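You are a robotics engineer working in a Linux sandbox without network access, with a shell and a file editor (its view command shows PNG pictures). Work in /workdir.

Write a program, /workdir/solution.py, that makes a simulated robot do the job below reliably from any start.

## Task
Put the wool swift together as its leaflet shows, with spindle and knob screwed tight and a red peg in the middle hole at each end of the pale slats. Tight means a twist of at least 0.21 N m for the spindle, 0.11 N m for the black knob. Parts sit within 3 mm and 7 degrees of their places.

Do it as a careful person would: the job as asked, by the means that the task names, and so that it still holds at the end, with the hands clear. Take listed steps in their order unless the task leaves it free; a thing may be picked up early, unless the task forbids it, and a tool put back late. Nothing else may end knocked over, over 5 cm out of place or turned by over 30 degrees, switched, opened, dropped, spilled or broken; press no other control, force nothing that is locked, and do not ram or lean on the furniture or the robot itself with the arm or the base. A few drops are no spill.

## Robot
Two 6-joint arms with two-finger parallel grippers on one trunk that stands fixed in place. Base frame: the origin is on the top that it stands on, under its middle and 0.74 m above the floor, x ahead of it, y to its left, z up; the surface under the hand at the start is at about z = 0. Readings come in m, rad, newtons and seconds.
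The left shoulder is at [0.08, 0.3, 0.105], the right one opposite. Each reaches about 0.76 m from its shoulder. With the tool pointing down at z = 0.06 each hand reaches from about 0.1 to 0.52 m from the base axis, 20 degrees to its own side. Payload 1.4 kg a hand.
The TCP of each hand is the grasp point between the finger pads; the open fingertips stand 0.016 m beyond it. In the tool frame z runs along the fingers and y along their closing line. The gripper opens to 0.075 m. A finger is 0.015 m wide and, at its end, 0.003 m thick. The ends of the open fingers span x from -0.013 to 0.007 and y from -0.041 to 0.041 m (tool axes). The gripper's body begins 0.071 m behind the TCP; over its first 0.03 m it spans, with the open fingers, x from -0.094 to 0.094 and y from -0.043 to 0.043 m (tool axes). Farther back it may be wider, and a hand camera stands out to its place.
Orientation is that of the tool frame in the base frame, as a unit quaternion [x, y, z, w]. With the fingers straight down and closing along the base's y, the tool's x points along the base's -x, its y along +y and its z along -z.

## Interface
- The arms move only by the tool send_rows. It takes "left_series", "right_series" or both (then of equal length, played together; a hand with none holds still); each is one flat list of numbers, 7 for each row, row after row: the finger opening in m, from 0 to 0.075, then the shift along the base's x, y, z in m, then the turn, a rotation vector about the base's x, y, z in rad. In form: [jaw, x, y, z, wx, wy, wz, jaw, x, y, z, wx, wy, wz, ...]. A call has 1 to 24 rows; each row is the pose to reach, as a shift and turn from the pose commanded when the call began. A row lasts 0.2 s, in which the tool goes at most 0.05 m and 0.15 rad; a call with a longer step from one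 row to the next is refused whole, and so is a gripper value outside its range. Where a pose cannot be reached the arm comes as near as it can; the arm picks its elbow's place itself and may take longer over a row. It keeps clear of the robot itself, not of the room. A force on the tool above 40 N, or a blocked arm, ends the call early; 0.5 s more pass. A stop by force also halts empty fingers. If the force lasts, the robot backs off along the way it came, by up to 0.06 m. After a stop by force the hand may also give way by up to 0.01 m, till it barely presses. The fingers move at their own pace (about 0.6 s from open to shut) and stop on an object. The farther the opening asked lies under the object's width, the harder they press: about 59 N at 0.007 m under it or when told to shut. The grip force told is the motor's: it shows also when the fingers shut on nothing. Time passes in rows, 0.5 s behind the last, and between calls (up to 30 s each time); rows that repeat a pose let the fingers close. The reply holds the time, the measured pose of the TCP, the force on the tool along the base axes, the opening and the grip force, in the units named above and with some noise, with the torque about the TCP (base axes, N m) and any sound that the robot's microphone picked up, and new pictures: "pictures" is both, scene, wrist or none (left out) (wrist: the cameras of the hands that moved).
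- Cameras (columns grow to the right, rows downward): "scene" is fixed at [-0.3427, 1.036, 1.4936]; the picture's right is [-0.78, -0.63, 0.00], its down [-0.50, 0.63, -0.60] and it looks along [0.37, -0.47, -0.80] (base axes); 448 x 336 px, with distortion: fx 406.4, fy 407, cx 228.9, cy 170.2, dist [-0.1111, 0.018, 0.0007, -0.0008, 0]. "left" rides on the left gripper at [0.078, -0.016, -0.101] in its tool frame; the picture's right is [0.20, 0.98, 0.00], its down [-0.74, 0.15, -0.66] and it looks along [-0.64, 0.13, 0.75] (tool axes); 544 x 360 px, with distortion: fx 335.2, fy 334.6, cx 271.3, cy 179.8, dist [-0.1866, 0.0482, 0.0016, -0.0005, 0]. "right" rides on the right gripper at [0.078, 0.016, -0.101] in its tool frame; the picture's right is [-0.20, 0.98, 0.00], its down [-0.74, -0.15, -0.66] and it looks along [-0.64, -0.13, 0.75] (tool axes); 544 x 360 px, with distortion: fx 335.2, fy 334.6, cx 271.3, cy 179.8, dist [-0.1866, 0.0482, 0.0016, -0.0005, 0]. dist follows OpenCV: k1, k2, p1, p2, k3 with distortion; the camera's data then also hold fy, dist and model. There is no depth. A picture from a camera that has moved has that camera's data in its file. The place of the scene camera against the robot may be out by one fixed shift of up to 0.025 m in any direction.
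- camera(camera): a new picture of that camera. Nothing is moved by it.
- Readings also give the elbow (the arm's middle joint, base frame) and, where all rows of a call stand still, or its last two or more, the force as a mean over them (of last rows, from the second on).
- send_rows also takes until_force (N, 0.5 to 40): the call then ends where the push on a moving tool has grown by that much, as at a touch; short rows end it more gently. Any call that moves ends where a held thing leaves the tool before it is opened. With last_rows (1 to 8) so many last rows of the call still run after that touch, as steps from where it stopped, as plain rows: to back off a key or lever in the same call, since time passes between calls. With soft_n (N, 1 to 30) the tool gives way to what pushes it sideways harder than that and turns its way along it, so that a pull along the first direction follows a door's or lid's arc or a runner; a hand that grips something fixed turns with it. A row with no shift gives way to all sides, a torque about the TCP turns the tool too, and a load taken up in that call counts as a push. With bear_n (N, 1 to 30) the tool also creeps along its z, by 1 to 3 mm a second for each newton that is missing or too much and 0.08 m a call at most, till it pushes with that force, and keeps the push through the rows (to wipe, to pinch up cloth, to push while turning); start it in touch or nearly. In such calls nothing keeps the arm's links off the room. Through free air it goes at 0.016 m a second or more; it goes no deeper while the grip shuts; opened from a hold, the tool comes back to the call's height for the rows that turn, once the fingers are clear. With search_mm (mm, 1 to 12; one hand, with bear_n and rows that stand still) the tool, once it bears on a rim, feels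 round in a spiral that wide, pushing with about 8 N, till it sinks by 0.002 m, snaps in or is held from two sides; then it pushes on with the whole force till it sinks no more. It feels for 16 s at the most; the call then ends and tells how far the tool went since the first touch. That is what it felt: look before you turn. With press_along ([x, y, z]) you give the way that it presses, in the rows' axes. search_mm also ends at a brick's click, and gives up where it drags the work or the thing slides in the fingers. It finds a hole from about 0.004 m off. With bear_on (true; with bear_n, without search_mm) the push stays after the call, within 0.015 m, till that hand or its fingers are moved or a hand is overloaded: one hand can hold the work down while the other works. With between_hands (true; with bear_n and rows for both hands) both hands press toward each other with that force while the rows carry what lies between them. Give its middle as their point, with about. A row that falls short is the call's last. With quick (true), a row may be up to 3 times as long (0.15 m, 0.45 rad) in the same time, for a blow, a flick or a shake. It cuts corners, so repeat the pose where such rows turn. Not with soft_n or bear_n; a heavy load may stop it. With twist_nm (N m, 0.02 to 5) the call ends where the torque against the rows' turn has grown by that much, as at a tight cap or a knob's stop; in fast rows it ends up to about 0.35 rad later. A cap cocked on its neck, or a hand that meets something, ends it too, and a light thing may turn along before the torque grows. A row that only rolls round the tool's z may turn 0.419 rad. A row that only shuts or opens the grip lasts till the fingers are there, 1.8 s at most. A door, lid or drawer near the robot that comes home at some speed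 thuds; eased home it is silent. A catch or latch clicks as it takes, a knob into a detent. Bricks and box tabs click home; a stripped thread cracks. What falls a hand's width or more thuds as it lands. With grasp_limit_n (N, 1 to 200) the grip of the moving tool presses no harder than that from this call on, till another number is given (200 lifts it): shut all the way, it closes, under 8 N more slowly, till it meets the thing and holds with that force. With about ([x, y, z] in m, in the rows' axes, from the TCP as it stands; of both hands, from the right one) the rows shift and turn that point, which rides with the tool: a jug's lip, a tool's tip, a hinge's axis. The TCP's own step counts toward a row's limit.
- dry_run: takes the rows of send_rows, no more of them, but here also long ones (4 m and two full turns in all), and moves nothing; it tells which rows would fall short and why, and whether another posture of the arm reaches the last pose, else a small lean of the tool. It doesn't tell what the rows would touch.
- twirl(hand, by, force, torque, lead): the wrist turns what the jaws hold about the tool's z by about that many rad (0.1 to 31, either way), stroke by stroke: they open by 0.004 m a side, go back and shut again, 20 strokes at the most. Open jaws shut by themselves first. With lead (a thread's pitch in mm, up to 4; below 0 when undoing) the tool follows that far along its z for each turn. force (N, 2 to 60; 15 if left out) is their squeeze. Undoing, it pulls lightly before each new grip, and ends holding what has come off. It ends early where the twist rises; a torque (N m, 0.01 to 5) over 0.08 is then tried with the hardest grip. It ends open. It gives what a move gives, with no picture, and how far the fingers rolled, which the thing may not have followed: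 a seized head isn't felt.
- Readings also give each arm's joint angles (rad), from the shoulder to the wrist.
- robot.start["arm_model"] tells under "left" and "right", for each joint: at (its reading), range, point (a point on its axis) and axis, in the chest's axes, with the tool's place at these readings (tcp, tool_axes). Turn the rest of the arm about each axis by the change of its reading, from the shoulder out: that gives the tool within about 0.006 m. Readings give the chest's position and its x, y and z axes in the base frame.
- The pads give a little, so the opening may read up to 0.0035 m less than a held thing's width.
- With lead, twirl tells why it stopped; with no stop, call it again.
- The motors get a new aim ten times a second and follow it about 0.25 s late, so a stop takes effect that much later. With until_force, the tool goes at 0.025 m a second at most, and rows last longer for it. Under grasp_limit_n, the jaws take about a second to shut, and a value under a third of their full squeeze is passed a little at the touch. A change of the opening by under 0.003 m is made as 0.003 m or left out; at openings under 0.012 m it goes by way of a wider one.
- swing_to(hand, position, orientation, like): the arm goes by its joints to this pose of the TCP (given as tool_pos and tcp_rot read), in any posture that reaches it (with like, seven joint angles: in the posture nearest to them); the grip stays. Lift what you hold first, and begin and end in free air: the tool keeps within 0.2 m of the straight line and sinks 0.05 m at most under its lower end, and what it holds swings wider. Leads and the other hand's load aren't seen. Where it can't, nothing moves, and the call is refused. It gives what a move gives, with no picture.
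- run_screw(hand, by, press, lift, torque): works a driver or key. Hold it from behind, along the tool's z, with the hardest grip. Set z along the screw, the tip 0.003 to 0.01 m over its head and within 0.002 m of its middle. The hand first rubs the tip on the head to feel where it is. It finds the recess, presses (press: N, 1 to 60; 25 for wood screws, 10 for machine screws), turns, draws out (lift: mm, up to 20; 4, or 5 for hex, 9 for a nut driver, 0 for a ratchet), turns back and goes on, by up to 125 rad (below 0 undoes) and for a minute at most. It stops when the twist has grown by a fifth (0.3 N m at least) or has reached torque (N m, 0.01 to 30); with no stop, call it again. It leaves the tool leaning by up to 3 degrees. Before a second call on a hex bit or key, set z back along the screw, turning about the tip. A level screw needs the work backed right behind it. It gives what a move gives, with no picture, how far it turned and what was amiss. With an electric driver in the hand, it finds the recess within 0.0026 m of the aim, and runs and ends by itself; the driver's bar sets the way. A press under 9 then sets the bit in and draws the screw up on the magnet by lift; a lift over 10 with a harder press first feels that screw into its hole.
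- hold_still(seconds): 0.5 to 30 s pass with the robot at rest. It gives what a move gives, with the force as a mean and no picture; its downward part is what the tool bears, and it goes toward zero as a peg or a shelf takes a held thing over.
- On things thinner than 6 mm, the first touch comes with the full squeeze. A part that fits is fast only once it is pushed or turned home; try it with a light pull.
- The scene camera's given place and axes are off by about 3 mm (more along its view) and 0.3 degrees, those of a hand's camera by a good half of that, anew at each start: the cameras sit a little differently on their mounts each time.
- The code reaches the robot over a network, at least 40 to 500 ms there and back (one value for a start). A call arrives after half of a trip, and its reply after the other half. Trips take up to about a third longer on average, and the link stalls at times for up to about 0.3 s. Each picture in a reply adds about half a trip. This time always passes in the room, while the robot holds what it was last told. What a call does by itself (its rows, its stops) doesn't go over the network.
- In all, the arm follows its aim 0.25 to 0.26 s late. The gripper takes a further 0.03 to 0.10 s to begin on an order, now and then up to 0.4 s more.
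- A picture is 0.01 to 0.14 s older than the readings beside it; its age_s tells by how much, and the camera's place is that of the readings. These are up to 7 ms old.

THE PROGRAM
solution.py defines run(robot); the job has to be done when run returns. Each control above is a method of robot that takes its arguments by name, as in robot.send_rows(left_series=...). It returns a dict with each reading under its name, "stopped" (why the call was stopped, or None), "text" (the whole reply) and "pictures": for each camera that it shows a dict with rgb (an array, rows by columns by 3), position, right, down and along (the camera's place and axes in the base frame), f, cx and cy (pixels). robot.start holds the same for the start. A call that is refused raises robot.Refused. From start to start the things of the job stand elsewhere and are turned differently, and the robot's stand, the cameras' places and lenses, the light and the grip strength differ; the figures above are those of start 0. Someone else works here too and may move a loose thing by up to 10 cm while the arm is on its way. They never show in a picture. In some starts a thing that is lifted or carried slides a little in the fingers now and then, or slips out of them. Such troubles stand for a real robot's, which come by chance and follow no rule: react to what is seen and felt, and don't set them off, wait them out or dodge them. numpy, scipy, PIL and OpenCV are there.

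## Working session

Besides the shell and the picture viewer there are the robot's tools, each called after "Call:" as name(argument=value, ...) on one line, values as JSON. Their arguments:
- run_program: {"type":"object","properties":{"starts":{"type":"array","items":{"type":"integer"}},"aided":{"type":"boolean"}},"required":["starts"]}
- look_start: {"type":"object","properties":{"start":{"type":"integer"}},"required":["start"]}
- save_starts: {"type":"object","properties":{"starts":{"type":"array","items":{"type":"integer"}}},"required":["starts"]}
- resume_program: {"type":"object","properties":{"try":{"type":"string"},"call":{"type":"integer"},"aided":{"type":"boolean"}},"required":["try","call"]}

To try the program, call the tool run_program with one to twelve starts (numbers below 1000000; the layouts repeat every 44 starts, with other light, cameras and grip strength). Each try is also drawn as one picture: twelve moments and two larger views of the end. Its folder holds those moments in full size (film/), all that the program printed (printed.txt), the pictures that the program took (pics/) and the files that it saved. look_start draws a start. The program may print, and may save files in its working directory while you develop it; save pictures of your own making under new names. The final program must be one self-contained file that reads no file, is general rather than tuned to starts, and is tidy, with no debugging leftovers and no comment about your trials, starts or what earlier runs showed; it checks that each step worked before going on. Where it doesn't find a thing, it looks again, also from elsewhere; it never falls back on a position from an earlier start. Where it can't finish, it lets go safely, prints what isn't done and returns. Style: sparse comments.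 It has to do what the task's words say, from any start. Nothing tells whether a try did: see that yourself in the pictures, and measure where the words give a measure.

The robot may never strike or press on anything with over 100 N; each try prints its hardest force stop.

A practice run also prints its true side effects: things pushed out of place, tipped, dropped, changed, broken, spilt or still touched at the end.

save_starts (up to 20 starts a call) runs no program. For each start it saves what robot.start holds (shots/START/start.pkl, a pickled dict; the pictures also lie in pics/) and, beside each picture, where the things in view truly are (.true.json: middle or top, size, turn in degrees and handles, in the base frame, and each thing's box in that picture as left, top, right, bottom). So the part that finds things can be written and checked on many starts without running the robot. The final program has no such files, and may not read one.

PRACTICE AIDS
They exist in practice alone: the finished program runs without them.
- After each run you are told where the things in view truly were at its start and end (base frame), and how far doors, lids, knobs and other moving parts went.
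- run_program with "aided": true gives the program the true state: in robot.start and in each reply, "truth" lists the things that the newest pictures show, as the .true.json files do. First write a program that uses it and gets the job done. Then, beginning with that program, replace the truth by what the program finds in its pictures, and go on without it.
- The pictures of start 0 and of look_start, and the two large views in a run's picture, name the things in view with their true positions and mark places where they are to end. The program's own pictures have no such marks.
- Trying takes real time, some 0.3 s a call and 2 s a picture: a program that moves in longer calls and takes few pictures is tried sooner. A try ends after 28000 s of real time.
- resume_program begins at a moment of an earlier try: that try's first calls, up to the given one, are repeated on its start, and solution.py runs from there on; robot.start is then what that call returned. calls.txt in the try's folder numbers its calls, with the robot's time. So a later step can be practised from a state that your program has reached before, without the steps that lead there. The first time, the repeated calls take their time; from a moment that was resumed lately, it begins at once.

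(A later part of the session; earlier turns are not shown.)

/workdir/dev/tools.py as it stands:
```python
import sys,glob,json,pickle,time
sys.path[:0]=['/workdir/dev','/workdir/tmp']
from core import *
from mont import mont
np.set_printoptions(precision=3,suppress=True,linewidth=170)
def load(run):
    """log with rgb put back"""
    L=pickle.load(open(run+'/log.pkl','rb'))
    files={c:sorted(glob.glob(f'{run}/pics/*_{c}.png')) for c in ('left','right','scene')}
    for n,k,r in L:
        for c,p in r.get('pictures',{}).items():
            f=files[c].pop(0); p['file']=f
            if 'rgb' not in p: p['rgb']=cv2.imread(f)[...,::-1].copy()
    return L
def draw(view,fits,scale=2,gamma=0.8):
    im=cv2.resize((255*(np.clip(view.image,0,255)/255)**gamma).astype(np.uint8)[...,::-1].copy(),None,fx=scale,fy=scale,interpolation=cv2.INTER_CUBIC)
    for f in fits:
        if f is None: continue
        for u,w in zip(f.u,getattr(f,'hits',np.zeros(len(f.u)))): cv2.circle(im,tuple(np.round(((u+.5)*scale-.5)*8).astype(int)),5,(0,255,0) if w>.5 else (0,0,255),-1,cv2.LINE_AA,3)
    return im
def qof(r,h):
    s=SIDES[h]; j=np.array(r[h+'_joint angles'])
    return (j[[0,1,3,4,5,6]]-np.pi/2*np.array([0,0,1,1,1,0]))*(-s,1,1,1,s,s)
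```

```bash
cd /workdir; cat src/09_skills.py
```

```text
# ---------------------------------------------------------------- looking about

def lookout(arm, way, azimuth):
    """A high posture in which the hand camera looks down; azimuth counts outward, in degrees."""
    return np.array([azimuth * DEG * arm.side, -0.35, 0.05, -0.1, -0.6 * way * arm.side, 1.57 * way * arm.side])


class Scout:
    """Finds the parts and keeps track of them."""

    def __init__(self, robot):
        self.world = World(robot.start)
        self.driver = Driver(robot, self.world)

    def note(self, *words):
        pass

    def look(self, arm):
        """Takes a picture and follows up what has left its place; returns the things seen."""
        world = self.world
        view = self.view = self.driver.look(arm)
        seen = world.observe(view)
        lost, kept = ({body.root() for body in bodies if not body.root().parent} for bodies in (view.missed, seen))
        if len(lost - kept) > max(len(kept), 1):
            seen.update(world.distrust(view, seen))
            self.note("distrust", len(lost), len(seen))
        for body in list(view.missed):
            pivots = body is world.base and world.cross.seat or body is world.lower and body.seat or body.held
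            loose = body.parent is None and body is not world.leaflet
            if body not in seen and (pivots and respin(world, body, view) or loose and refind(world, body, [view])):
                self.note("followed", body.name, body.T[:3, 3] * 1000)
                seen.update(world.observe(view, seen))
        return seen

    def survey(self):
        world, driver = self.world, self.driver
        for arm in world.arms:
            world.gauge(world.develop(arm, driver.robot.start["pictures"][arm.name]))
        driver.swing({arm: arm.solve(pose(arm.T[:3, 3] + Z * 0.035, downward(0, 0.12))) for arm in world.arms})
        driver.swing({arm: np.array([0, 0, 0, -0.15, 0, 0]) for arm in world.arms})
        views = []
        for stations in zip([(-1, 20), (-1, -15), (1, 50), (1, 20), (1, -12), (1, -40)],
                            [(-1, -15), (-1, 20), (1, -40), (1, -12), (1, 20), (1, 65)]):
            for arm in world.arms:
                arm.jaw = 0.004
            driver.swing({arm: lookout(arm, *station) for arm, station in zip(world.arms, stations)})
            views += [driver.look(arm) for arm in world.arms]
            if len(views) == 2:
                for view in views:
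                    world.gauge(view)
        for arm in world.arms:
            arm.table_tone = np.median([view.table for view in views if view.arm is arm], 0)
        find_all(world, views)
        world.heights = survey_clutter(world, views)
        world.tidy()
        for body in world.bodies():
            body.missed = False
        for body in (world.block, world.base, *leaflet_order(world)):
            if not body.known and body.shape is not PEG:
                with contextlib.suppress(Trouble):
                    self.locate(body)

    def park(self, arm):
        if abs(arm.posture - rest_posture(arm)).max() > 0.2:
            self.driver.travel(arm, rest_posture(arm))

    def watch(self, arm, point, distance=0.26, but=(), unlike=()):
        """Takes the camera to where it sees a point, from another side than before; returns its line of sight."""
        options = vantages(self.world, arm, point, distance, but)
        options.sort(key=lambda option: option[0] + sum(2 * ramp(option[2] @ sight, 0.7, 1) for sight in unlike))
        for cost, posture, sight in options[:3]:
            try:
                arm.jaw = 0.075
                self.driver.travel(arm, posture)
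                self.note("watch", arm.name, cost, sight, norm(arm.camera.T[:3, 3] - point))
                return sight
            except Blocked:
                continue

    def inspect(self, point, distance, but=(), unlike=()):
        """Looks at a point with the nearer free hand; returns the line of sight and what was seen."""
        for arm in sorted(self.world.arms, key=lambda arm: norm(point - foot(arm.side))):
            if not arm.load:
                if not self.world.other(arm).load:
                    self.park(self.world.other(arm))
                sight = self.watch(arm, point, distance, but, unlike)
                if sight is not None:
                    return sight, self.look(arm)
        return None, {}

    def locate(self, body):
        """Looks for a part round where it last was, then all over the table; a closer look has to bear it out."""
        world, views, sights = self.world, [], []
        last = body.T[:3, 3] * (1, 1, 0)
        near = last[:2] if last.any() else None
        spots = [last] * 3 * bool(last.any()) + sorted(
            (np.array([x, y, 0]) for x in (0.15, 0.42) for y in np.arange(-0.55, 0.7, 0.2)),
            key=lambda spot: norm(spot - (last if last.any() else world.block.T[:3, 3])))
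        places = [(world.block, hole) for hole in {PEG: BLOCK_PEGS, SPINDLE: [BLOCK_SPINDLE]}.get(body.shape, [])]
        places += [(seat.anchor, raised(seat.local, height))
                   for seat in open_seats(world, body.shape) for height in (0, 0.005, 0.009)]

        def search(spot, distance, unlike, near, reach):
            sight, _ = self.inspect(spot, distance, [body], unlike)
            if sight is not None:
                body.known = False
                sights.append(sight)
                views.append(self.view)
                find_fitted(world, body, places, views[-2:])
                find(world, [body], views[-2:], near, reach, True)
                self.note("search", body.name, body.known, body.T[:3, 3] * 1000, body.T[2, :3], [round(v[0], 1) for v in world.verdicts[:5]])
            return body.known

        body.known = False
        for spot in spots:
            if search(spot, 0.34, sights * (spot is last), near, 9):
                middle = body.shape.middle(body.T)
                if search(middle, 0.22, sights[-1:], middle[:2], 0.08):
                    if body is world.block:
                        find_pegs(world, views)
                    world.observe(views[-1])
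                    body.missed = False
                    return
        raise Trouble("the %s is nowhere to be seen" % body.name)


# ---------------------------------------------------------------- handling parts

class Fitter(Scout):
    """Picks parts up, puts them down, fits them and screws them in."""

    def grip(self, body, hold):
        """Closes a hand on a part, steering by its own camera."""
        world, driver, arm = self.world, self.driver, hold.arm
        grasp, planned = inv(body.T) @ hold.pick, body.T
        self.park(world.other(arm))
        arm.jaw = hold.gap
        driver.travel(arm, driver.posture(arm, hold.pick @ pose(-Z * BACK)))
        for back in (0.006, 0):
            self.look(arm)
            if body.missed or displaced(body.T, planned):
                raise Trouble("the %s is not where it was" % body.name)
            if back:
                self.check_grasp(arm, body, body.T @ grasp)
            driver.line(arm, body.T @ grasp @ pose(-Z * back))
        for _ in range(2):
            self.note("settle", (arm.T - body.T @ grasp)[:3, 3] * 1000)
            if (abs(arm.T - body.T @ grasp)[:3, 3] > np.array([1.5, 1.5, 0.7]) * MM).any():
                driver.line(arm, body.T @ grasp)
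        arm.hold = hold
        driver.jaws(arm, 0)
        self.note("grip", arm.gap, hold.grasp.width)
        if not self.gripping(arm):
            raise Trouble("the fingers missed the %s" % body.name)

    def check_grasp(self, arm, body, tool):
        """Makes sure from close by that a part lies the way up that was thought, with room for the fingers."""
        world = self.world
        if body.parent is None and (body.shape is KNOB or not len(body.shape.flanks)):
            other_way = overturned(world, self.view, body)
            self.note("flip", body.name, np.array(world.flip))
            if other_way is not None:
                world.reinterpret(body, other_way)
                raise Trouble("the %s lies the other way up" % body.name)
        postures = self.driver.straight(arm, tool, 0.01)
        if Space(world, arm, [body]).room(postures, hand_balls(arm.side, arm.jaw), False, -0.01).min() < -0.001:
            raise Trouble("there is no room for the fingers at the %s" % body.name)

    @staticmethod
    def gripping(arm):
        return abs(arm.gap - arm.hold.grasp.width + 0.001) < 0.004

    def pick(self, body, hold):
        """Grips and lifts a part; the fingers centre it and turn it flat to their pads."""
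        arm, lift = hold.arm, clearing(self.world, body)
        self.grip(body, hold)
        body.attach(arm)
        R, centre = body.local[:3, :3], apply(inv(body.local), (0, 0, 0.005))
        if len(body.shape.flanks):
            R, centre = between(R[:, 2], unit(R[:, 2] * (1, 0, 1))) @ R, centre * (0, 0, 1)
        else:
            across = 1 + np.argmax(abs(R[1, 1:]))
            R, centre[across] = between(R[:, across], Y * np.sign(R[1, across])) @ R, 0.009 * (across == 2)
        slant = abs(rotvec(R @ body.local[:3, :3].T)[0])
        body.local = pose(apply(body.local, centre) * (1, 0, 1) - R @ centre, R)
        body.loosen(np.r_[0.7 * MM, 0.4 * MM, 0.5 * MM, max(DEG, 0.7 * slant), 2 * DEG, DEG], arm.T @ pose(Z * 0.005))
        arm.load, body.seat, body.handled = body, None, True
        self.driver.line(arm, raised(arm.T, lift))
        self.check_load(arm)

    def check_load(self, arm):
        """Makes sure that the part is still in the hand, and sees how it lies there."""
        if not self.gripping(arm):
            raise Trouble("the %s has slipped out of the fingers" % arm.load.name)
        arm.load.loosen(SLIDE / 6, arm.T)
        self.look(arm)
        if arm.load.missed:
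            arm.load.loosen(SLIDE * 2, arm.T)
            self.look(arm)

    def carry(self, arm, T, height):
        """Takes the held part to some height over a pose; returns that pose, turned as the hold needs it."""
        body = arm.load
        T = min(spins(body.shape, T), key=lambda spin: norm(spin @ inv(body.local) - arm.hold.place))
        self.driver.travel(arm, self.driver.posture(arm, raised(T, height) @ inv(body.local)))
        self.check_load(arm)
        return T

    def put(self, arm, T):
        """Sets the held part down on the table."""
        body, driver = arm.load, self.driver
        T = self.carry(arm, T, LIFT)
        if clearance(apply(T, body.shape.balls[:, :3]), self.world.boxes([body]), body.shape.balls[:, 3]).min() < 0:
            raise Trouble("something lies where the %s should go" % body.name)
        driver.line(arm, raised(T, 0.005) @ inv(body.local))
        for _ in range(2):
            if (body.T - T)[2, 3] > 0.001:
                driver.line(arm, raised(T, -0.0015) @ inv(body.local), 0.004, touching=True)
        self.let_go(arm)
        body.reset(None, pose(body.T[:3, 3] * (1, 1, 0) + Z * T[2, 3], T[:3, :3]), ON_TABLE / 4)
        body.missed = body not in self.back_off(arm)

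    def let_go(self, arm):
        self.driver.jaws(arm, arm.hold.parting)
        arm.load = None

    def back_off(self, arm):
        ways = [arm.T @ pose(-Z * BACK * share) for share in (1, 0.75, 0.5, 0.25, 0)]
        self.driver.line(arm, next((T for T in ways if arm.leeway(arm.solve(T)) > 0.04), arm.T))
        return self.look(arm)

    def withdraw(self, arm):
        """Takes a hand, with what it holds, straight out from among things."""
        for _ in range(6):
            if Space(self.world, arm, [arm.load]).room(arm.posture[None], self.driver.balls(arm), False)[0] > 0.008:
                return
            ways = [raised(arm.T, 0.015)] + [arm.T @ pose(-Z * 0.015)] * (not arm.load)
            ways = [T for T in ways if arm.leeway(arm.solve(T)) > 0.03]
            if ways:
                with contextlib.suppress(Stopped):
                    self.driver.line(arm, ways[-1])

    def landing(self, arm, goal, point, tolerance, subsets):
        """The joint steps, by as few joints as are worth their scatter, that take a point to its goal."""
        at = apply(arm.T, point)
        J = jacobian(arm.side, arm.posture, at) / tolerance[:, None]
        error = np.r_[apply(goal, point) - at, rotvec(goal[:3, :3] @ arm.T[:3, :3].T)] / tolerance
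        options = []
        for subset in subsets:
            step = np.zeros(6)
            step[subset] = np.linalg.lstsq(J[:, subset], error, rcond=None)[0]
            rest = norm(error - J @ step)
            options.append((rest ** 2 + (0.0015 * norm(J[:, subset])) ** 2, rest, step))
        return min(options, key=lambda option: option[0])[1:]

    def align(self, arm, goal, tolerance, height, look):
        """Hovers where the shoulder alone will lower the held part to its goal; returns that step."""
        subsets = [[1, *more] for n in range(1, 6) for more in itertools.combinations((0, 2, 3, 4, 5), n)]
        fresh, point = False, arm.load.local[:3, 3]
        for attempt in range(10):
            rest, drop = self.landing(arm, goal(), point, tolerance, [[1]])
            if attempt == 0 or rest < 1 + 0.08 * attempt and not fresh:
                look()
                rest, drop = self.landing(arm, goal(), point, tolerance, [[1]])
                fresh = rest < 3
            self.note("align", attempt, round(rest, 2), (apply(forward(arm.side, arm.posture + drop), point) - apply(inv(arm.stand) @ goal(), point)) * 1000, round(drop[1] * 1000))
            if rest < 1 + 0.08 * attempt:
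                break
            if norm(apply(goal(), point) - apply(arm.T, point)) > 0.03:
                raise Trouble("the %s is far from its place" % arm.load.name)
            step = self.landing(arm, goal(), point, tolerance, subsets)[1]
            hover = step[1] + height / jacobian(arm.side, arm.posture, apply(arm.T, point))[2, 1]
            step[1] = hover if abs(hover) > 0.008 else 0
            run_up = np.array([0.02, 0.02, 0.03, 0.03, 0.025, 0.025]) * (step != 0)
            self.driver.follow({arm: [arm.posture + step - run_up * t for t in (1, 1, 0.5, 0.2, 0)]})
        return self.landing(arm, goal(), point, tolerance, [[1]])[1]

    def wiggle(self, arm, T, radius, spin):
        """Circles the hand round a pose that bears down, so that a part on a rim slips in."""
        rows = [pose(T[:3, 3] + (turn(Z * a) @ X) * radius * size, turn(Z * spin * size * np.sin(a / 2)) @ T[:3, :3])
                for a, size in zip(np.arange(21) * np.pi / 4, np.interp(np.arange(21), (0, 17, 20), (0.15, 1, 0)))]
        self.driver.follow({arm: self.driver.posture(arm, np.array(rows))}, touching=True)

    def sink(self, arm, tool, left):
        """Lowers the held part in short steps till nothing is left to go; False if it stays stuck."""
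        step, stuck = 0.005, 0
        while left() > 0.0012:
            before = left()
            step = min(step, before + 0.002)
            self.driver.line(arm, tool(before - step), 0.004, touching=True)
            self.note("sink", (arm.T - tool(0))[:3, 3] * 1000, np.array(arm.force))
            if before - left() > 0.4 * min(step, before):
                step = min(step * 1.6, 0.012)
                continue
            if left() < 0.0025 or stuck == 2:
                break
            step, stuck = 0.005, stuck + 1
            self.wiggle(arm, tool(left() - 0.003), 0.0015 * stuck + 0.0005, 0.03 * (not len(arm.load.shape.flanks)))
            self.note("wiggle", (arm.T - tool(0))[:3, 3] * 1000, np.array(arm.force))
        return left() < 0.0025

    def mate(self, arm, seat, rest):
        """Fits the held part into its seat, down to some height above it, while the other hand watches."""
        body, anchor, world, driver = arm.load, seat.anchor, self.world, self.driver
        depth = seat.depth - rest

        def tool(height):
            return anchor.T @ raised(seat.local, rest + height) @ inv(body.local)

        def offset():
            return (inv(anchor.T) @ body.T - seat.local)[:3, 3] - Z * rest

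        def look():
            for eye in eyes:
                self.look(eye)
                self.note("seen", eye.name, offset() * 1000, np.sqrt(np.diag(world.covariance(body, anchor))[:3]) * 1000)
            if not self.gripping(arm):
                raise Trouble("the %s has slipped out of the fingers" % body.name)
            if anchor.missed or world.base.missed or norm(offset()[:2]) > 0.03:
                raise Trouble("the %s is not where it was" % anchor.name)

        mouth = apply(anchor.T @ seat.local, Z * (seat.depth + 0.002))
        sight = self.watch(world.other(arm), mouth, but=[anchor, world.base, world.cross, world.spindle])
        eyes = [arm] if sight is None else [world.other(arm), arm]
        tolerance = np.r_[np.ones(3) * seat.aim[0] * MM, np.array([1.5, 1.5, seat.aim[1]]) * DEG]
        if anchor.missed or world.base.missed or displaced(arm.T, tool(offset()[2])):
            raise Trouble("the %s is not where it was" % anchor.name)
        for _ in range(4):
            driver.line(arm, tool(depth + 0.006))
            step = self.align(arm, lambda: tool(depth), tolerance, 0.005, look)
            driver.follow({arm: [arm.posture + step * t for t in (0.5, 1, 1.5)]}, touching=True)
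            self.note("entry", offset() * 1000, np.array(arm.force))
            self.sink(arm, tool, lambda: offset()[2])
            world.jostle()
            body.loosen(SLIDE / 6, arm.T)
            look()
            if offset()[2] < min(0.0025, 0.8 * depth) and norm(offset()[:2]) < min(0.009, depth) and not body.missed:
                return
            driver.line(arm, raised(arm.T, max(depth + 0.006 - offset()[2], 0.003)))
            body.loosen(SLIDE / 2, arm.T)
        raise Trouble("the %s does not go into its place" % body.name)

    def wind(self, arm, tools, push, **options):
        """Turns the hand through some poses, bearing down; False if the torque stops it."""
        try:
            self.driver.follow({arm: self.driver.posture(arm, tools)}, touching=True, push=push, **options)
        except Stopped as stop:
            if "torque" not in str(stop):
                raise
            return False
        return True

    def start_thread(self, arm, axis):
        """Gives the held part a first turn, as far as the hand can, so that it stays on when let go."""
        tools = about(axis, np.arange(1, 25) * -0.1, LEAD) @ arm.T
        q = arm.solve(tools)
        ok = arm.leeway(q) > 0.1
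        ok[ok] = Space(self.world, arm, [arm.load]).room(q[ok], hand_balls(arm.side, arm.hold.parting)) > 0.002
        tools = tools[np.cumprod(ok) > 0]
        self.note("start thread", len(tools))
        if len(tools):
            self.wind(arm, np.vstack([tools, tools[-1:]]), [5] * len(tools) + [0], twist_nm=0.2)

    def twist_on(self, arm, axis, span, torque, near, idle):
        """One clockwise stroke, in shorter steps as the torque rises over the idle readings; True once it is tight."""
        start, angle, step, strain = arm.T, 0, 0.08, 0
        while angle < span and strain < 2:
            end, watched = min(angle + step, span), {"twist_nm": 0.3} if step > 0.3 else {}
            angles = np.linspace(angle, end, int((end - angle) / 0.142) + 2)[1:]
            if self.wind(arm, about(axis, -angles, LEAD) @ start, BEARING, **watched):
                angle, share = end, (arm.torque[2] - min(np.median(idle), 0.15)) / torque
                idle += [arm.torque[2]] * (not near)
            else:
                angle, share, near = clockwise(start, arm.T), 0.65, True
            self.note("tighten", angle, clockwise(start, arm.T), arm.torque[2], arm.force[2], share)
            strain += 1 if share > 1 else 0.25 * (share > 0.7)
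            step = np.interp(share, (0.4, 0.65, 1), (0.3, 0.08, 0.03)) if near or share > 0.5 else span
        self.driver.follow({arm: [arm.posture]}, touching=True)
        return strain >= 2

    def screw(self, body, seat):
        """Screws a part that stands in its thread home and tight, stroke by stroke."""
        world, driver, thread, idle = self.world, self.driver, THREADS[body.shape], [0.1]

        def axis():
            return pose(apply(seat.anchor.T, seat.local[:3, 3]))

        def height():
            return (body.T - axis())[2, 3]

        def grip(yaw):
            return axis() @ pose(Z * (height() + thread.grip), downward(yaw))

        sweeps = {arm: stroke(Space(world, arm, parked=True), grip(0)[:3, 3]) for arm in world.arms}
        arm = max(sweeps, key=lambda arm: -np.diff(sweeps[arm])[0] - norm(axis()[:3, 3] - foot(arm.side)))
        first, last = sweeps[arm]
        if first - last < 0.6:
            raise Trouble("neither hand can turn the %s" % body.name)
        self.park(world.other(arm))
        arm.jaw = 0.056
        driver.travel(arm, driver.posture(arm, raised(grip(first), 0.003)))
        for _ in range(int(1.6 * thread.length / LEAD / (first - last)) + 6):
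            world.jostle()
            body.loosen(np.r_[0.2 * MM, 0.2 * MM, 0.4 * MM, 0.3 * DEG, 0.3 * DEG, 0])
            self.look(arm)
            self.note("stroke", first - last, (inv(seat.anchor.T) @ body.T - seat.local)[:3, 3] * 1000, (arm.T - grip(first))[:3, 3] * 1000, world.base.T[:2, 3] * 1000, heading(world.base.T) / DEG)
            if body.missed or displaced(arm.T, grip(first)):
                raise Trouble("the %s is not where it was" % body.name)
            if norm((arm.T - grip(first))[:3, 3]) > 0.002:
                driver.line(arm, grip(first))
            driver.jaws(arm, 0)
            if abs(arm.gap - 0.031) > 0.004:
                raise Trouble("the fingers missed the %s" % body.name)
            before = arm.T
            tight = self.twist_on(arm, axis(), first - last, thread.torque, height() < 0.0013, idle)
            turned = clockwise(before, arm.T)
            self.note("  turned", turned, np.array(arm.torque), np.array(arm.force))
            body.local = raised(body.local, -turned * LEAD)
            driver.jaws(arm, 0.056)
            if tight:
                world.jostle()
                self.withdraw(arm)
                return
            yaws = np.linspace(first - turned, first, 12)[1:]
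            driver.follow({arm: driver.posture(arm, np.array([grip(yaw) for yaw in yaws]))}, quick=True)
        raise Trouble("the %s does not get tight" % body.name)
```

```bash
cd /workdir; cat tmp/mock.py; cat mk.py
```

```text
from tw import *
import core,traceback
VERB=os.environ.get('V')
class MD(Driver):
    def __init__(s,w):
        s.world=w; s.rows=0; s.low=9
        for a in w.arms: a.jaw=0.075; a.gap=0.075; a.force=a.torque=[0,0,1]
    def call(s,*a,**k): pass
    def follow(s,paths,touching=False,push=0,**k):
        for a,p in paths.items():
            s.rows+=len(p)+5; a.q=np.array(p[-1])-a.bend(np.array(p[-1]))
            if a.jaw: a.gap=a.jaw
            a.shift(0)
    def jaws(s,a,o):
        a.jaw=o; a.gap=o or (0.031 if s.screwing else a.hold.grasp.width)
class MB(Builder):
    def __init__(s,w):
        s.world=w; s.driver=MD(w); s.site=None; s.tried=[]; s.fallen=[]; s.log=[]; s.pics=0; s.driver.screwing=False
    def note(s,*a):
        if VERB and a[0] not in ('seen','sink','settle','align','entry','  turned','tighten','grip','stroke'): print('  ',*a)
        if a[0]=='TROUBLE': s.log.append('T:'+str(a[1]))
    def done(s,w): s.tried=[]
    def look(s,a): s.pics+=1; return {b:1 for b in s.world.bodies()}
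    def move(s,b,h): s.log.append("relay "+b.name); super().move(b,h)
    def check_grasp(s,*a): pass
    def sink(s,a,tool,left): s.driver.line(a,tool(0)); return True
    def locate(s,b):
        s.log.append("locate "+b.name); b.missed=False
    def watch(s,a,*r,**k):
        x=super().watch(a,*r,**k)
        if x is None: s.log.append('noview')
        return x
    def screw(s,b,seat):
        s.driver.screwing=(b,seat); s.n=0
        try: super().screw(b,seat)
        finally: s.driver.screwing=False; s.log.append(f'{s.n}strokes')
    def twist_on(s,a,axis,span,*r):
        b,seat=s.driver.screwing; left=(b.local-seat.local)[2,3]/LEAD; s.n+=1
        s.wind(a,about(axis,[-max(min(left,span),0.01)],LEAD)@a.T,0)
        return left<span
def fill(w):
    rng=np.random.default_rng(1)
    for b in [w.spindle,*w.discs,w.knob]:
        while not b.known:
            T=flat(rng.uniform(0.1,0.45),rng.uniform(-0.35,0.1),rng.uniform(0,6))@b.shape.rests[0]
            sp=Space(w,w.arms[0])
            if sp.distance(apply(T,b.shape.balls[:,:3]),sp.boxes).min()>0.03: b.reset(None,T,spread(1,1))
def restore(path):
    SH={k:v for k,v in vars(core).items() if isinstance(v,Shape)}
    class U(pickle.Unpickler):
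        def persistent_load(s,p): return {'shape':SH,'class':vars(core),'robot':{'':None},'none':{'':None}}[p[0]][p[1]]
    return U(open(path,'rb')).load()[1]
_route=Space.route
def route(sp,goal,balls,rng):
    try: return _route(sp,goal,balls,rng)
    except Blocked:
        if os.environ.get('B'):
            a=sp.arm; e=np.array([a.posture,goal]); T=a.stand@forward(a.side,e)
            print('BLOCKED',a.name,a.load and a.load.name,T[:,:3,3]*1000,T[:,2,:3],'room',sp.room(e,balls)*1000,sp.room(e,balls,False)*1000,e,a.leeway(e))
            pickle.dump((sp,goal,balls),open('tmp/blk%s.pkl'%os.environ['B'],'wb')); raise SystemExit
        raise
Space.route=route
if __name__=='__main__':
    import io,contextlib
    for s in sys.argv[1:]:
        if s.isdigit(): w=truth_world(int(s)); fill(w)
        else:
            w=restore(s).world
            for a in w.arms: a.q=rest_posture(a); a.shift(0)
        j=MB(w); t=time.time()
        try:
            with contextlib.redirect_stdout(sys.stdout if VERB or os.environ.get("B") else io.StringIO()): j.build(); j.retire()
            r='ok'
        except Trouble as e: r='FAIL '+str(e)
        except Exception: r=traceback.format_exc()[-700:]
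        L=[f'{k}x{len(list(g))}' if False else k for k,g in itertools.groupby(j.log)]
        print(s,r,f'{time.time()-t:.0f}s rows {j.driver.rows} pics {j.pics}',L,flush=True)
#!/usr/bin/env python3
import glob,re,sys
parts=[open(f).read().strip('\n') for f in sorted(glob.glob('/workdir/src/*.py'))]
core='\n\n\n'.join(parts)+'\n'
open('/workdir/dev/core.py','w').write(core)
final=core.replace('    def note(self, *words):\n        pass\n\n','')
final=''.join(l for l in final.splitlines(True) if not l.rstrip().endswith('# dev') and not l.lstrip().startswith('self.note('))
open('/workdir/dev/final.py','w').write(final)
if len(sys.argv)>1:
    open('/workdir/solution.py','w').write(final if sys.argv[1]=='final' else core+''.join('\n\n'+open(f).read() for f in sys.argv[1:]))
```

```bash
cd /workdir; cat dev/harness.py; cat dev/full.py; ls dev; cat tmp/ck.py; ls runs/028_start62 | head -50; grep -n "knob\|TROUBLE" runs/028_start62/dbg.txt | head -60
```

```text
import gzip, pickle, time, os, traceback, sys
np.set_printoptions(precision=2, suppress=True, linewidth=170)
class Logged:
    def __init__(s, robot, n=0):
        s.robot, s.start, s.Refused, s.n = robot, robot.start, robot.Refused, n
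        s.log = [('start', {}, s.strip(robot.start))]; s.f = open('dbg.txt', 'w', buffering=1); s.t = robot.start.get('time_s', 0)
    def strip(s, r): return {k: ({c: {a: b for a, b in p.items() if a != 'rgb'} for c, p in v.items()} if k == 'pictures' else v) for k, v in r.items()}
    def __getattr__(s, name):
        def call(**k):
            r = getattr(s.robot, name)(**k); s.n += 1; s.log.append((name, k, s.strip(r))); s.t = r.get('time_s', s.t)
            extra = [l for l in r.get('text', '').split('\n') if l and not l.startswith(('left_', 'right_', 'chest', 'time_s', 'left joints allow', 'right joints allow', 'truth', 'picture', 'head pan'))]
            if name != 'camera' and (extra or r['stopped']): s.say('  <', name, r['stopped'], ' | '.join(extra)[:500])
            return r
        return call
    def say(s, *a): print(f'{s.n:3d} {s.t:5.0f}', *[round(x, 4) if isinstance(x, float) else x for x in a], file=s.f)
R = None
Scout.note = lambda self, *a: R.say(*a)
def _done(self, what):
    self.tried = []; R.say('DONE', what); where(self); checkpoint(self, str(R.n))
Builder.done = _done
_observe = World.observe
def observe(self, view, but=()):
    seen = _observe(self, view, but); observe.n += 1
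    R.say(f'v{observe.n}', view.arm.name[0], ' '.join(f"{'' if b in seen else '!'}{'M' if hasattr(f,'moved') else ''}{b.name[:3]}:{f.count},{f.support:.2f},{f.tint:.1f},{f.surprise:.0f}" for b, f in view.fits.items() if f and (b not in seen and f.count > 40 or f.surprise > 15 or hasattr(f,'moved') or f.support < 0.75 and f.count > 40) and b.name != 'leaflet'))
    im = cv2.resize((255 * (np.clip(view.image, 0, 255) / 255) ** 0.8).astype(np.uint8)[..., ::-1].copy(), None, fx=2, fy=2, interpolation=cv2.INTER_CUBIC)
    for f in view.fits.values():
        if f:
            for u, w in zip(f.u, f.hits): cv2.circle(im, tuple(np.round(((u + .5) * 2 - .5) * 8).astype(int)), 7, (0, 255, 0) if w > .5 else (0, 0, 255), -1, cv2.LINE_AA, 3)
    cv2.imwrite(f'v{observe.n:03d}.jpg', im, [cv2.IMWRITE_JPEG_QUALITY, 85])
    R.fits.append((R.n, view.arm.name, view.T, view.arm.q.copy(), view.arm.play.copy(), view.arm.T, [(b.name, b in seen, f.T, f.information) for b, f in view.fits.items() if f]))
    return seen
observe.n = 0
World.observe = observe
_look = Driver.look
def dlook(self, arm):
    view = _look(self, arm); w = self.world
    keep = w.clutter, w.heights; w.clutter = w.heights = None
    class P(pickle.Pickler):
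        def persistent_id(s, o): return plain(o)
    pic = dict(R.log[-1][2]['pictures'][arm.name], rgb=cv2.imencode('.jpg', view.rgb, [cv2.IMWRITE_JPEG_QUALITY, 98, cv2.IMWRITE_JPEG_SAMPLING_FACTOR, cv2.IMWRITE_JPEG_SAMPLING_FACTOR_444])[1])
    reply, w.reply = w.reply, None
    with gzip.open(f'w{R.n:04d}.gz', 'wb', 1) as f: P(f).dump((arm.name, pic, w))
    w.clutter, w.heights = keep; w.reply = reply
    return view
Driver.look = dlook
SHAPES = {k: v for k, v in globals().items() if isinstance(v, Shape)}
def plain(o):
    if isinstance(o, Shape): return ('shape', next(k for k, v in SHAPES.items() if v is o))
    if o is R: return ('robot', '')
    if isinstance(o, (View, Sighting)): return ('none', '')
    if isinstance(o, type) and o.__name__ in globals() and globals()[o.__name__] is o and o.__module__ == Shape.__module__: return ('class', o.__name__)
def checkpoint(job, tag):
    class P(pickle.Pickler):
        def persistent_id(s, o): return plain(o)
    with open(f'ck_{tag}.pkl', 'wb') as f: P(f).dump((R.n, job))
    R.say('CHECKPOINT', tag, R.n)
def restore(path):
    class U(pickle.Unpickler):
        def persistent_load(s, p): return {'shape': SHAPES, 'class': globals(), 'robot': {'': R}, 'none': {'': None}}[p[0]][p[1]]
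    n, job = U(open(path, 'rb')).load()
    if R: R.n = n
    return job
def where(job):
    R.say(' '.join(f"{b.name[:3]}{(b.T[:3, 3] * 1000).round().astype(int).tolist()}" for b in job.world.bodies() if not b.seat).replace(', ', ','))
final_run = run
def run(robot):
    global R
    R = Logged(robot); R.fits = []; t0 = time.time()
    try: main(R)
    except Exception:
        R.say(" | ".join(f"{f.name}:{f.lineno}" for f in traceback.extract_tb(sys.exc_info()[2])), traceback.format_exc().splitlines()[-1]); print(traceback.format_exc().splitlines()[-1][:200])
    finally:
        pickle.dump(R.log, open('log.pkl', 'wb')); pickle.dump(R.fits, open('fits.pkl', 'wb'))
        R.say('real', round(time.time() - t0), 'cpu', round(time.process_time()))
_survey = Scout.survey
def survey(self):
    _survey(self); self.done('survey')
Scout.survey = survey
def main(robot):
    final_run(robot)
__pycache__
base0.py
core.py
final.py
full.py
g1.py
g3.py
harness.py
tools.py
vis0.py
x1.py
x2.py
x3.py
xlib.py
import sys; sys.path.insert(0,'/workdir/dev')
from tools import *
import core,gzip
SHAPES={k:v for k,v in vars(core).items() if isinstance(v,Shape)}
class U(pickle.Unpickler):
    def persistent_load(s,p): return {'shape':SHAPES,'class':vars(core),'robot':{'':None},'none':{'':None}}[p[0]][p[1]]
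    def find_class(s,m,n): return getattr(core,n) if m=='<run_path>' else super().find_class(m,n)
def ck(run,n=None):
    fs=sorted(glob.glob(run+'/ck_*.pkl'),key=lambda f:int(f.split('ck_')[1][:-4]))
    return U(open(fs[-1] if n is None else f'{run}/ck_{n}.pkl','rb')).load()[1]
def wl(run,n):
    name,pic,w=U(gzip.open(f'{run}/w{n:04d}.gz')).load()
    pic['rgb']=cv2.imdecode(pic['rgb'],1); w.reply=None
    arm=next(a for a in w.arms if a.name==name)
    return w,w.develop(arm,pic)
if __name__=='__main__':
    np.set_printoptions(precision=0,suppress=True,linewidth=220,formatter={'float':lambda x:f'{x:4.0f}'})
    E=[];S=[]
    print(Arm.SPREAD[:36]*1000)
    for run in ['025_start%d'%s for s in (3,5,8,12,13,32)]+['023_start1','023_start21','023_start8']:
        w=ck('runs/'+run).world
        for a in w.arms:
            E.append(a.errors[:36]*1000); S.append(np.sqrt(np.diag(w.P)[a.at][:36])*1000); print(E[-1],run[4:],a.name[0])
    print('mean'); print(np.mean(E,0)); print('rms');print(np.sqrt(np.mean(np.square(E),0))); print('sd');print(np.mean(S,0))
calls.txt
ck_199.pkl
ck_21.pkl
ck_225.pkl
ck_255.pkl
ck_285.pkl
ck_310.pkl
ck_39.pkl
ck_80.pkl
dbg.txt
film
film.png
fits.pkl
log.pkl
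pics
printed.txt
solution.py
v001.jpg
v002.jpg
v003.jpg
v004.jpg
v005.jpg
v006.jpg
v007.jpg
v008.jpg
v009.jpg
v010.jpg
v011.jpg
v012.jpg
v013.jpg
v014.jpg
v015.jpg
v016.jpg
v017.jpg
v018.jpg
v019.jpg
v020.jpg
v021.jpg
v022.jpg
v023.jpg
v024.jpg
v025.jpg
v026.jpg
v027.jpg
v028.jpg
v029.jpg
v030.jpg
v031.jpg
v032.jpg
v033.jpg
104: 39    96 TROUBLE the cross slat cannot be taken to its place
372:310   596 fetch knob 3.5072 inf
375:314   609 flip knob [0.89 0.47]
407:350   684 TROUBLE the knob is not to be seen in its place
410:353   688 search knob True [373.59 157.87  95.73] [ 0.01 -0.01 -1.  ] [np.float64(1.9), np.float64(0.9)]
413:355   697 search knob True [364.79 153.37  97.06] [-0.02 -0.02 -1.  ] [np.float64(3.0)]
415:355   697 fetch knob inf 54.7389
417:357   709 flip knob [0.73 0.21]
427:372   731 search knob True [339.73 379.01  28.  ] [ 0. -0. -1.] [np.float64(1.8), np.float64(1.7)]
430:374   736 search knob True [339.74 379.02  28.  ] [ 0. -0. -1.] [np.float64(1.1)]
432:374   736 fetch knob inf 52.0024
434:376   747 flip knob [0.77 0.28]
444:392   769 search knob True [419.62 299.28  28.  ] [-0. -0. -1.] [np.float64(2.7), np.float64(1.4)]
447:394   774 search knob True [419.45 299.34  28.  ] [ 0.  0. -1.] [np.float64(4.6)]
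449:394   774 fetch knob inf 52.0035
451:396   784 flip knob [0.75 0.36]
461:412   806 search knob True [420.08 400.03  28.  ] [-0. -0. -1.] [np.float64(3.1), np.float64(1.9), np.float64(1.2)]
464:414   812 search knob True [420.56 399.09  28.  ] [ 0.  0. -1.] [np.float64(5.5)]
466:414   812 fetch knob inf 52.0046
468:416   821 flip knob [0.8  0.23]
478:431   842 search knob True [199.   537.66  28.  ] [-0. -0. -1.] [np.float64(3.2), np.float64(1.7), np.float64(1.2)]
481:433   848 search knob True [199.34 538.28  28.  ] [ 0.  0. -1.] [np.float64(4.9)]
483:433   848 fetch knob inf 52.0037
485:435   859 flip knob [0.8  0.25]
493:448   878 fetch knob inf 52.0021
495:450   885 flip knob [0.7  0.29]
505:465   906 search knob True [418.97 299.31  28.  ] [-0. -0. -1.] [np.float64(2.6), np.float64(1.6), np.float64(1.0)]
508:467   912 search knob True [418.88 299.09  28.  ] [ 0.  0. -1.] [np.float64(4.5)]
510:467   912 fetch knob inf 52.0032
512:469   921 flip knob [0.79 0.33]
520:482   939 fetch knob inf 52.0027
522:484   945 flip knob [0.73 0.23]
532:499   966 search knob True [378.67 398.75  28.  ] [ 0. -0. -1.] [np.float64(2.6), np.float64(1.4), np.float64(1.2)]
535:501   972 search knob False [378.67 398.75  28.  ] [ 0. -0. -1.] []
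538:503   978 search knob True [368.85 345.23  28.  ] [-0. -0. -1.] [np.float64(3.8), np.float64(3.7)]
541:505   985 search knob True [368.37 345.62  28.  ] [ 0.  0. -1.] [np.float64(5.2), np.float64(4.6)]
543:505   985 fetch knob inf 52.0031
545:507   998 flip knob [0.82 0.26]
553:520  1016 TROUBLE the knob cannot be taken to its place
556:523  1020 search knob True [420.62 398.73  28.  ] [-0. -0. -1.] [np.float64(2.9), np.float64(1.5), np.float64(1.2)]
559:525  1026 search knob True [420.51 397.26  28.  ] [ 0. -0. -1.] [np.float64(4.8)]
561:525  1026 fetch knob inf 52.0014
563:527  1040 flip knob [0.78 0.35]
573:544  1063 search knob True [398.74 381.18  28.  ] [ 0.  0. -1.] [np.float64(2.2), np.float64(1.9)]
576:546  1069 search knob True [398.53 380.33  28.  ] [ 0. -0. -1.] [np.float64(3.9)]
578:546  1069 fetch knob inf 52.0005
580:548  1086 flip knob [0.71 0.15]
590:563  1108 search knob True [359.06 380.61  28.  ] [ 0.  0. -1.] [np.float64(2.7), np.float64(1.7)]
593:565  1115 search knob True [359.06 380.6   28.  ] [ 0.  0. -1.] [np.float64(2.0)]
595:565  1115 fetch knob inf 52.0017
597:567  1127 flip knob [0.81 0.17]
607:582  1148 search knob True [419.9  401.33  28.  ] [-0. -0. -1.] [np.float64(3.1), np.float64(1.5), np.float64(1.3)]
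610:584  1154 search knob True [419.64 399.73  28.  ] [ 0.  0. -1.] [np.float64(4.7)]
612:584  1154 fetch knob inf 52.0009
614:586  1163 flip knob [0.8  0.25]
624:603  1193 search knob True [279.62 361.48  28.  ] [-0.  0. -1.] [np.float64(2.7), np.float64(1.3)]
627:607  1210 search knob True [279.62 361.49  28.  ] [-0.  0. -1.] [np.float64(5.6)]
629:607  1210 fetch knob inf 52.0018
631:609  1220 flip knob [0.77 0.31]
641:624  1241 search knob True [379.2 478.9  28. ] [ 0. -0. -1.] [np.float64(2.4), np.float64(2.0), np.float64(1.1)]
```

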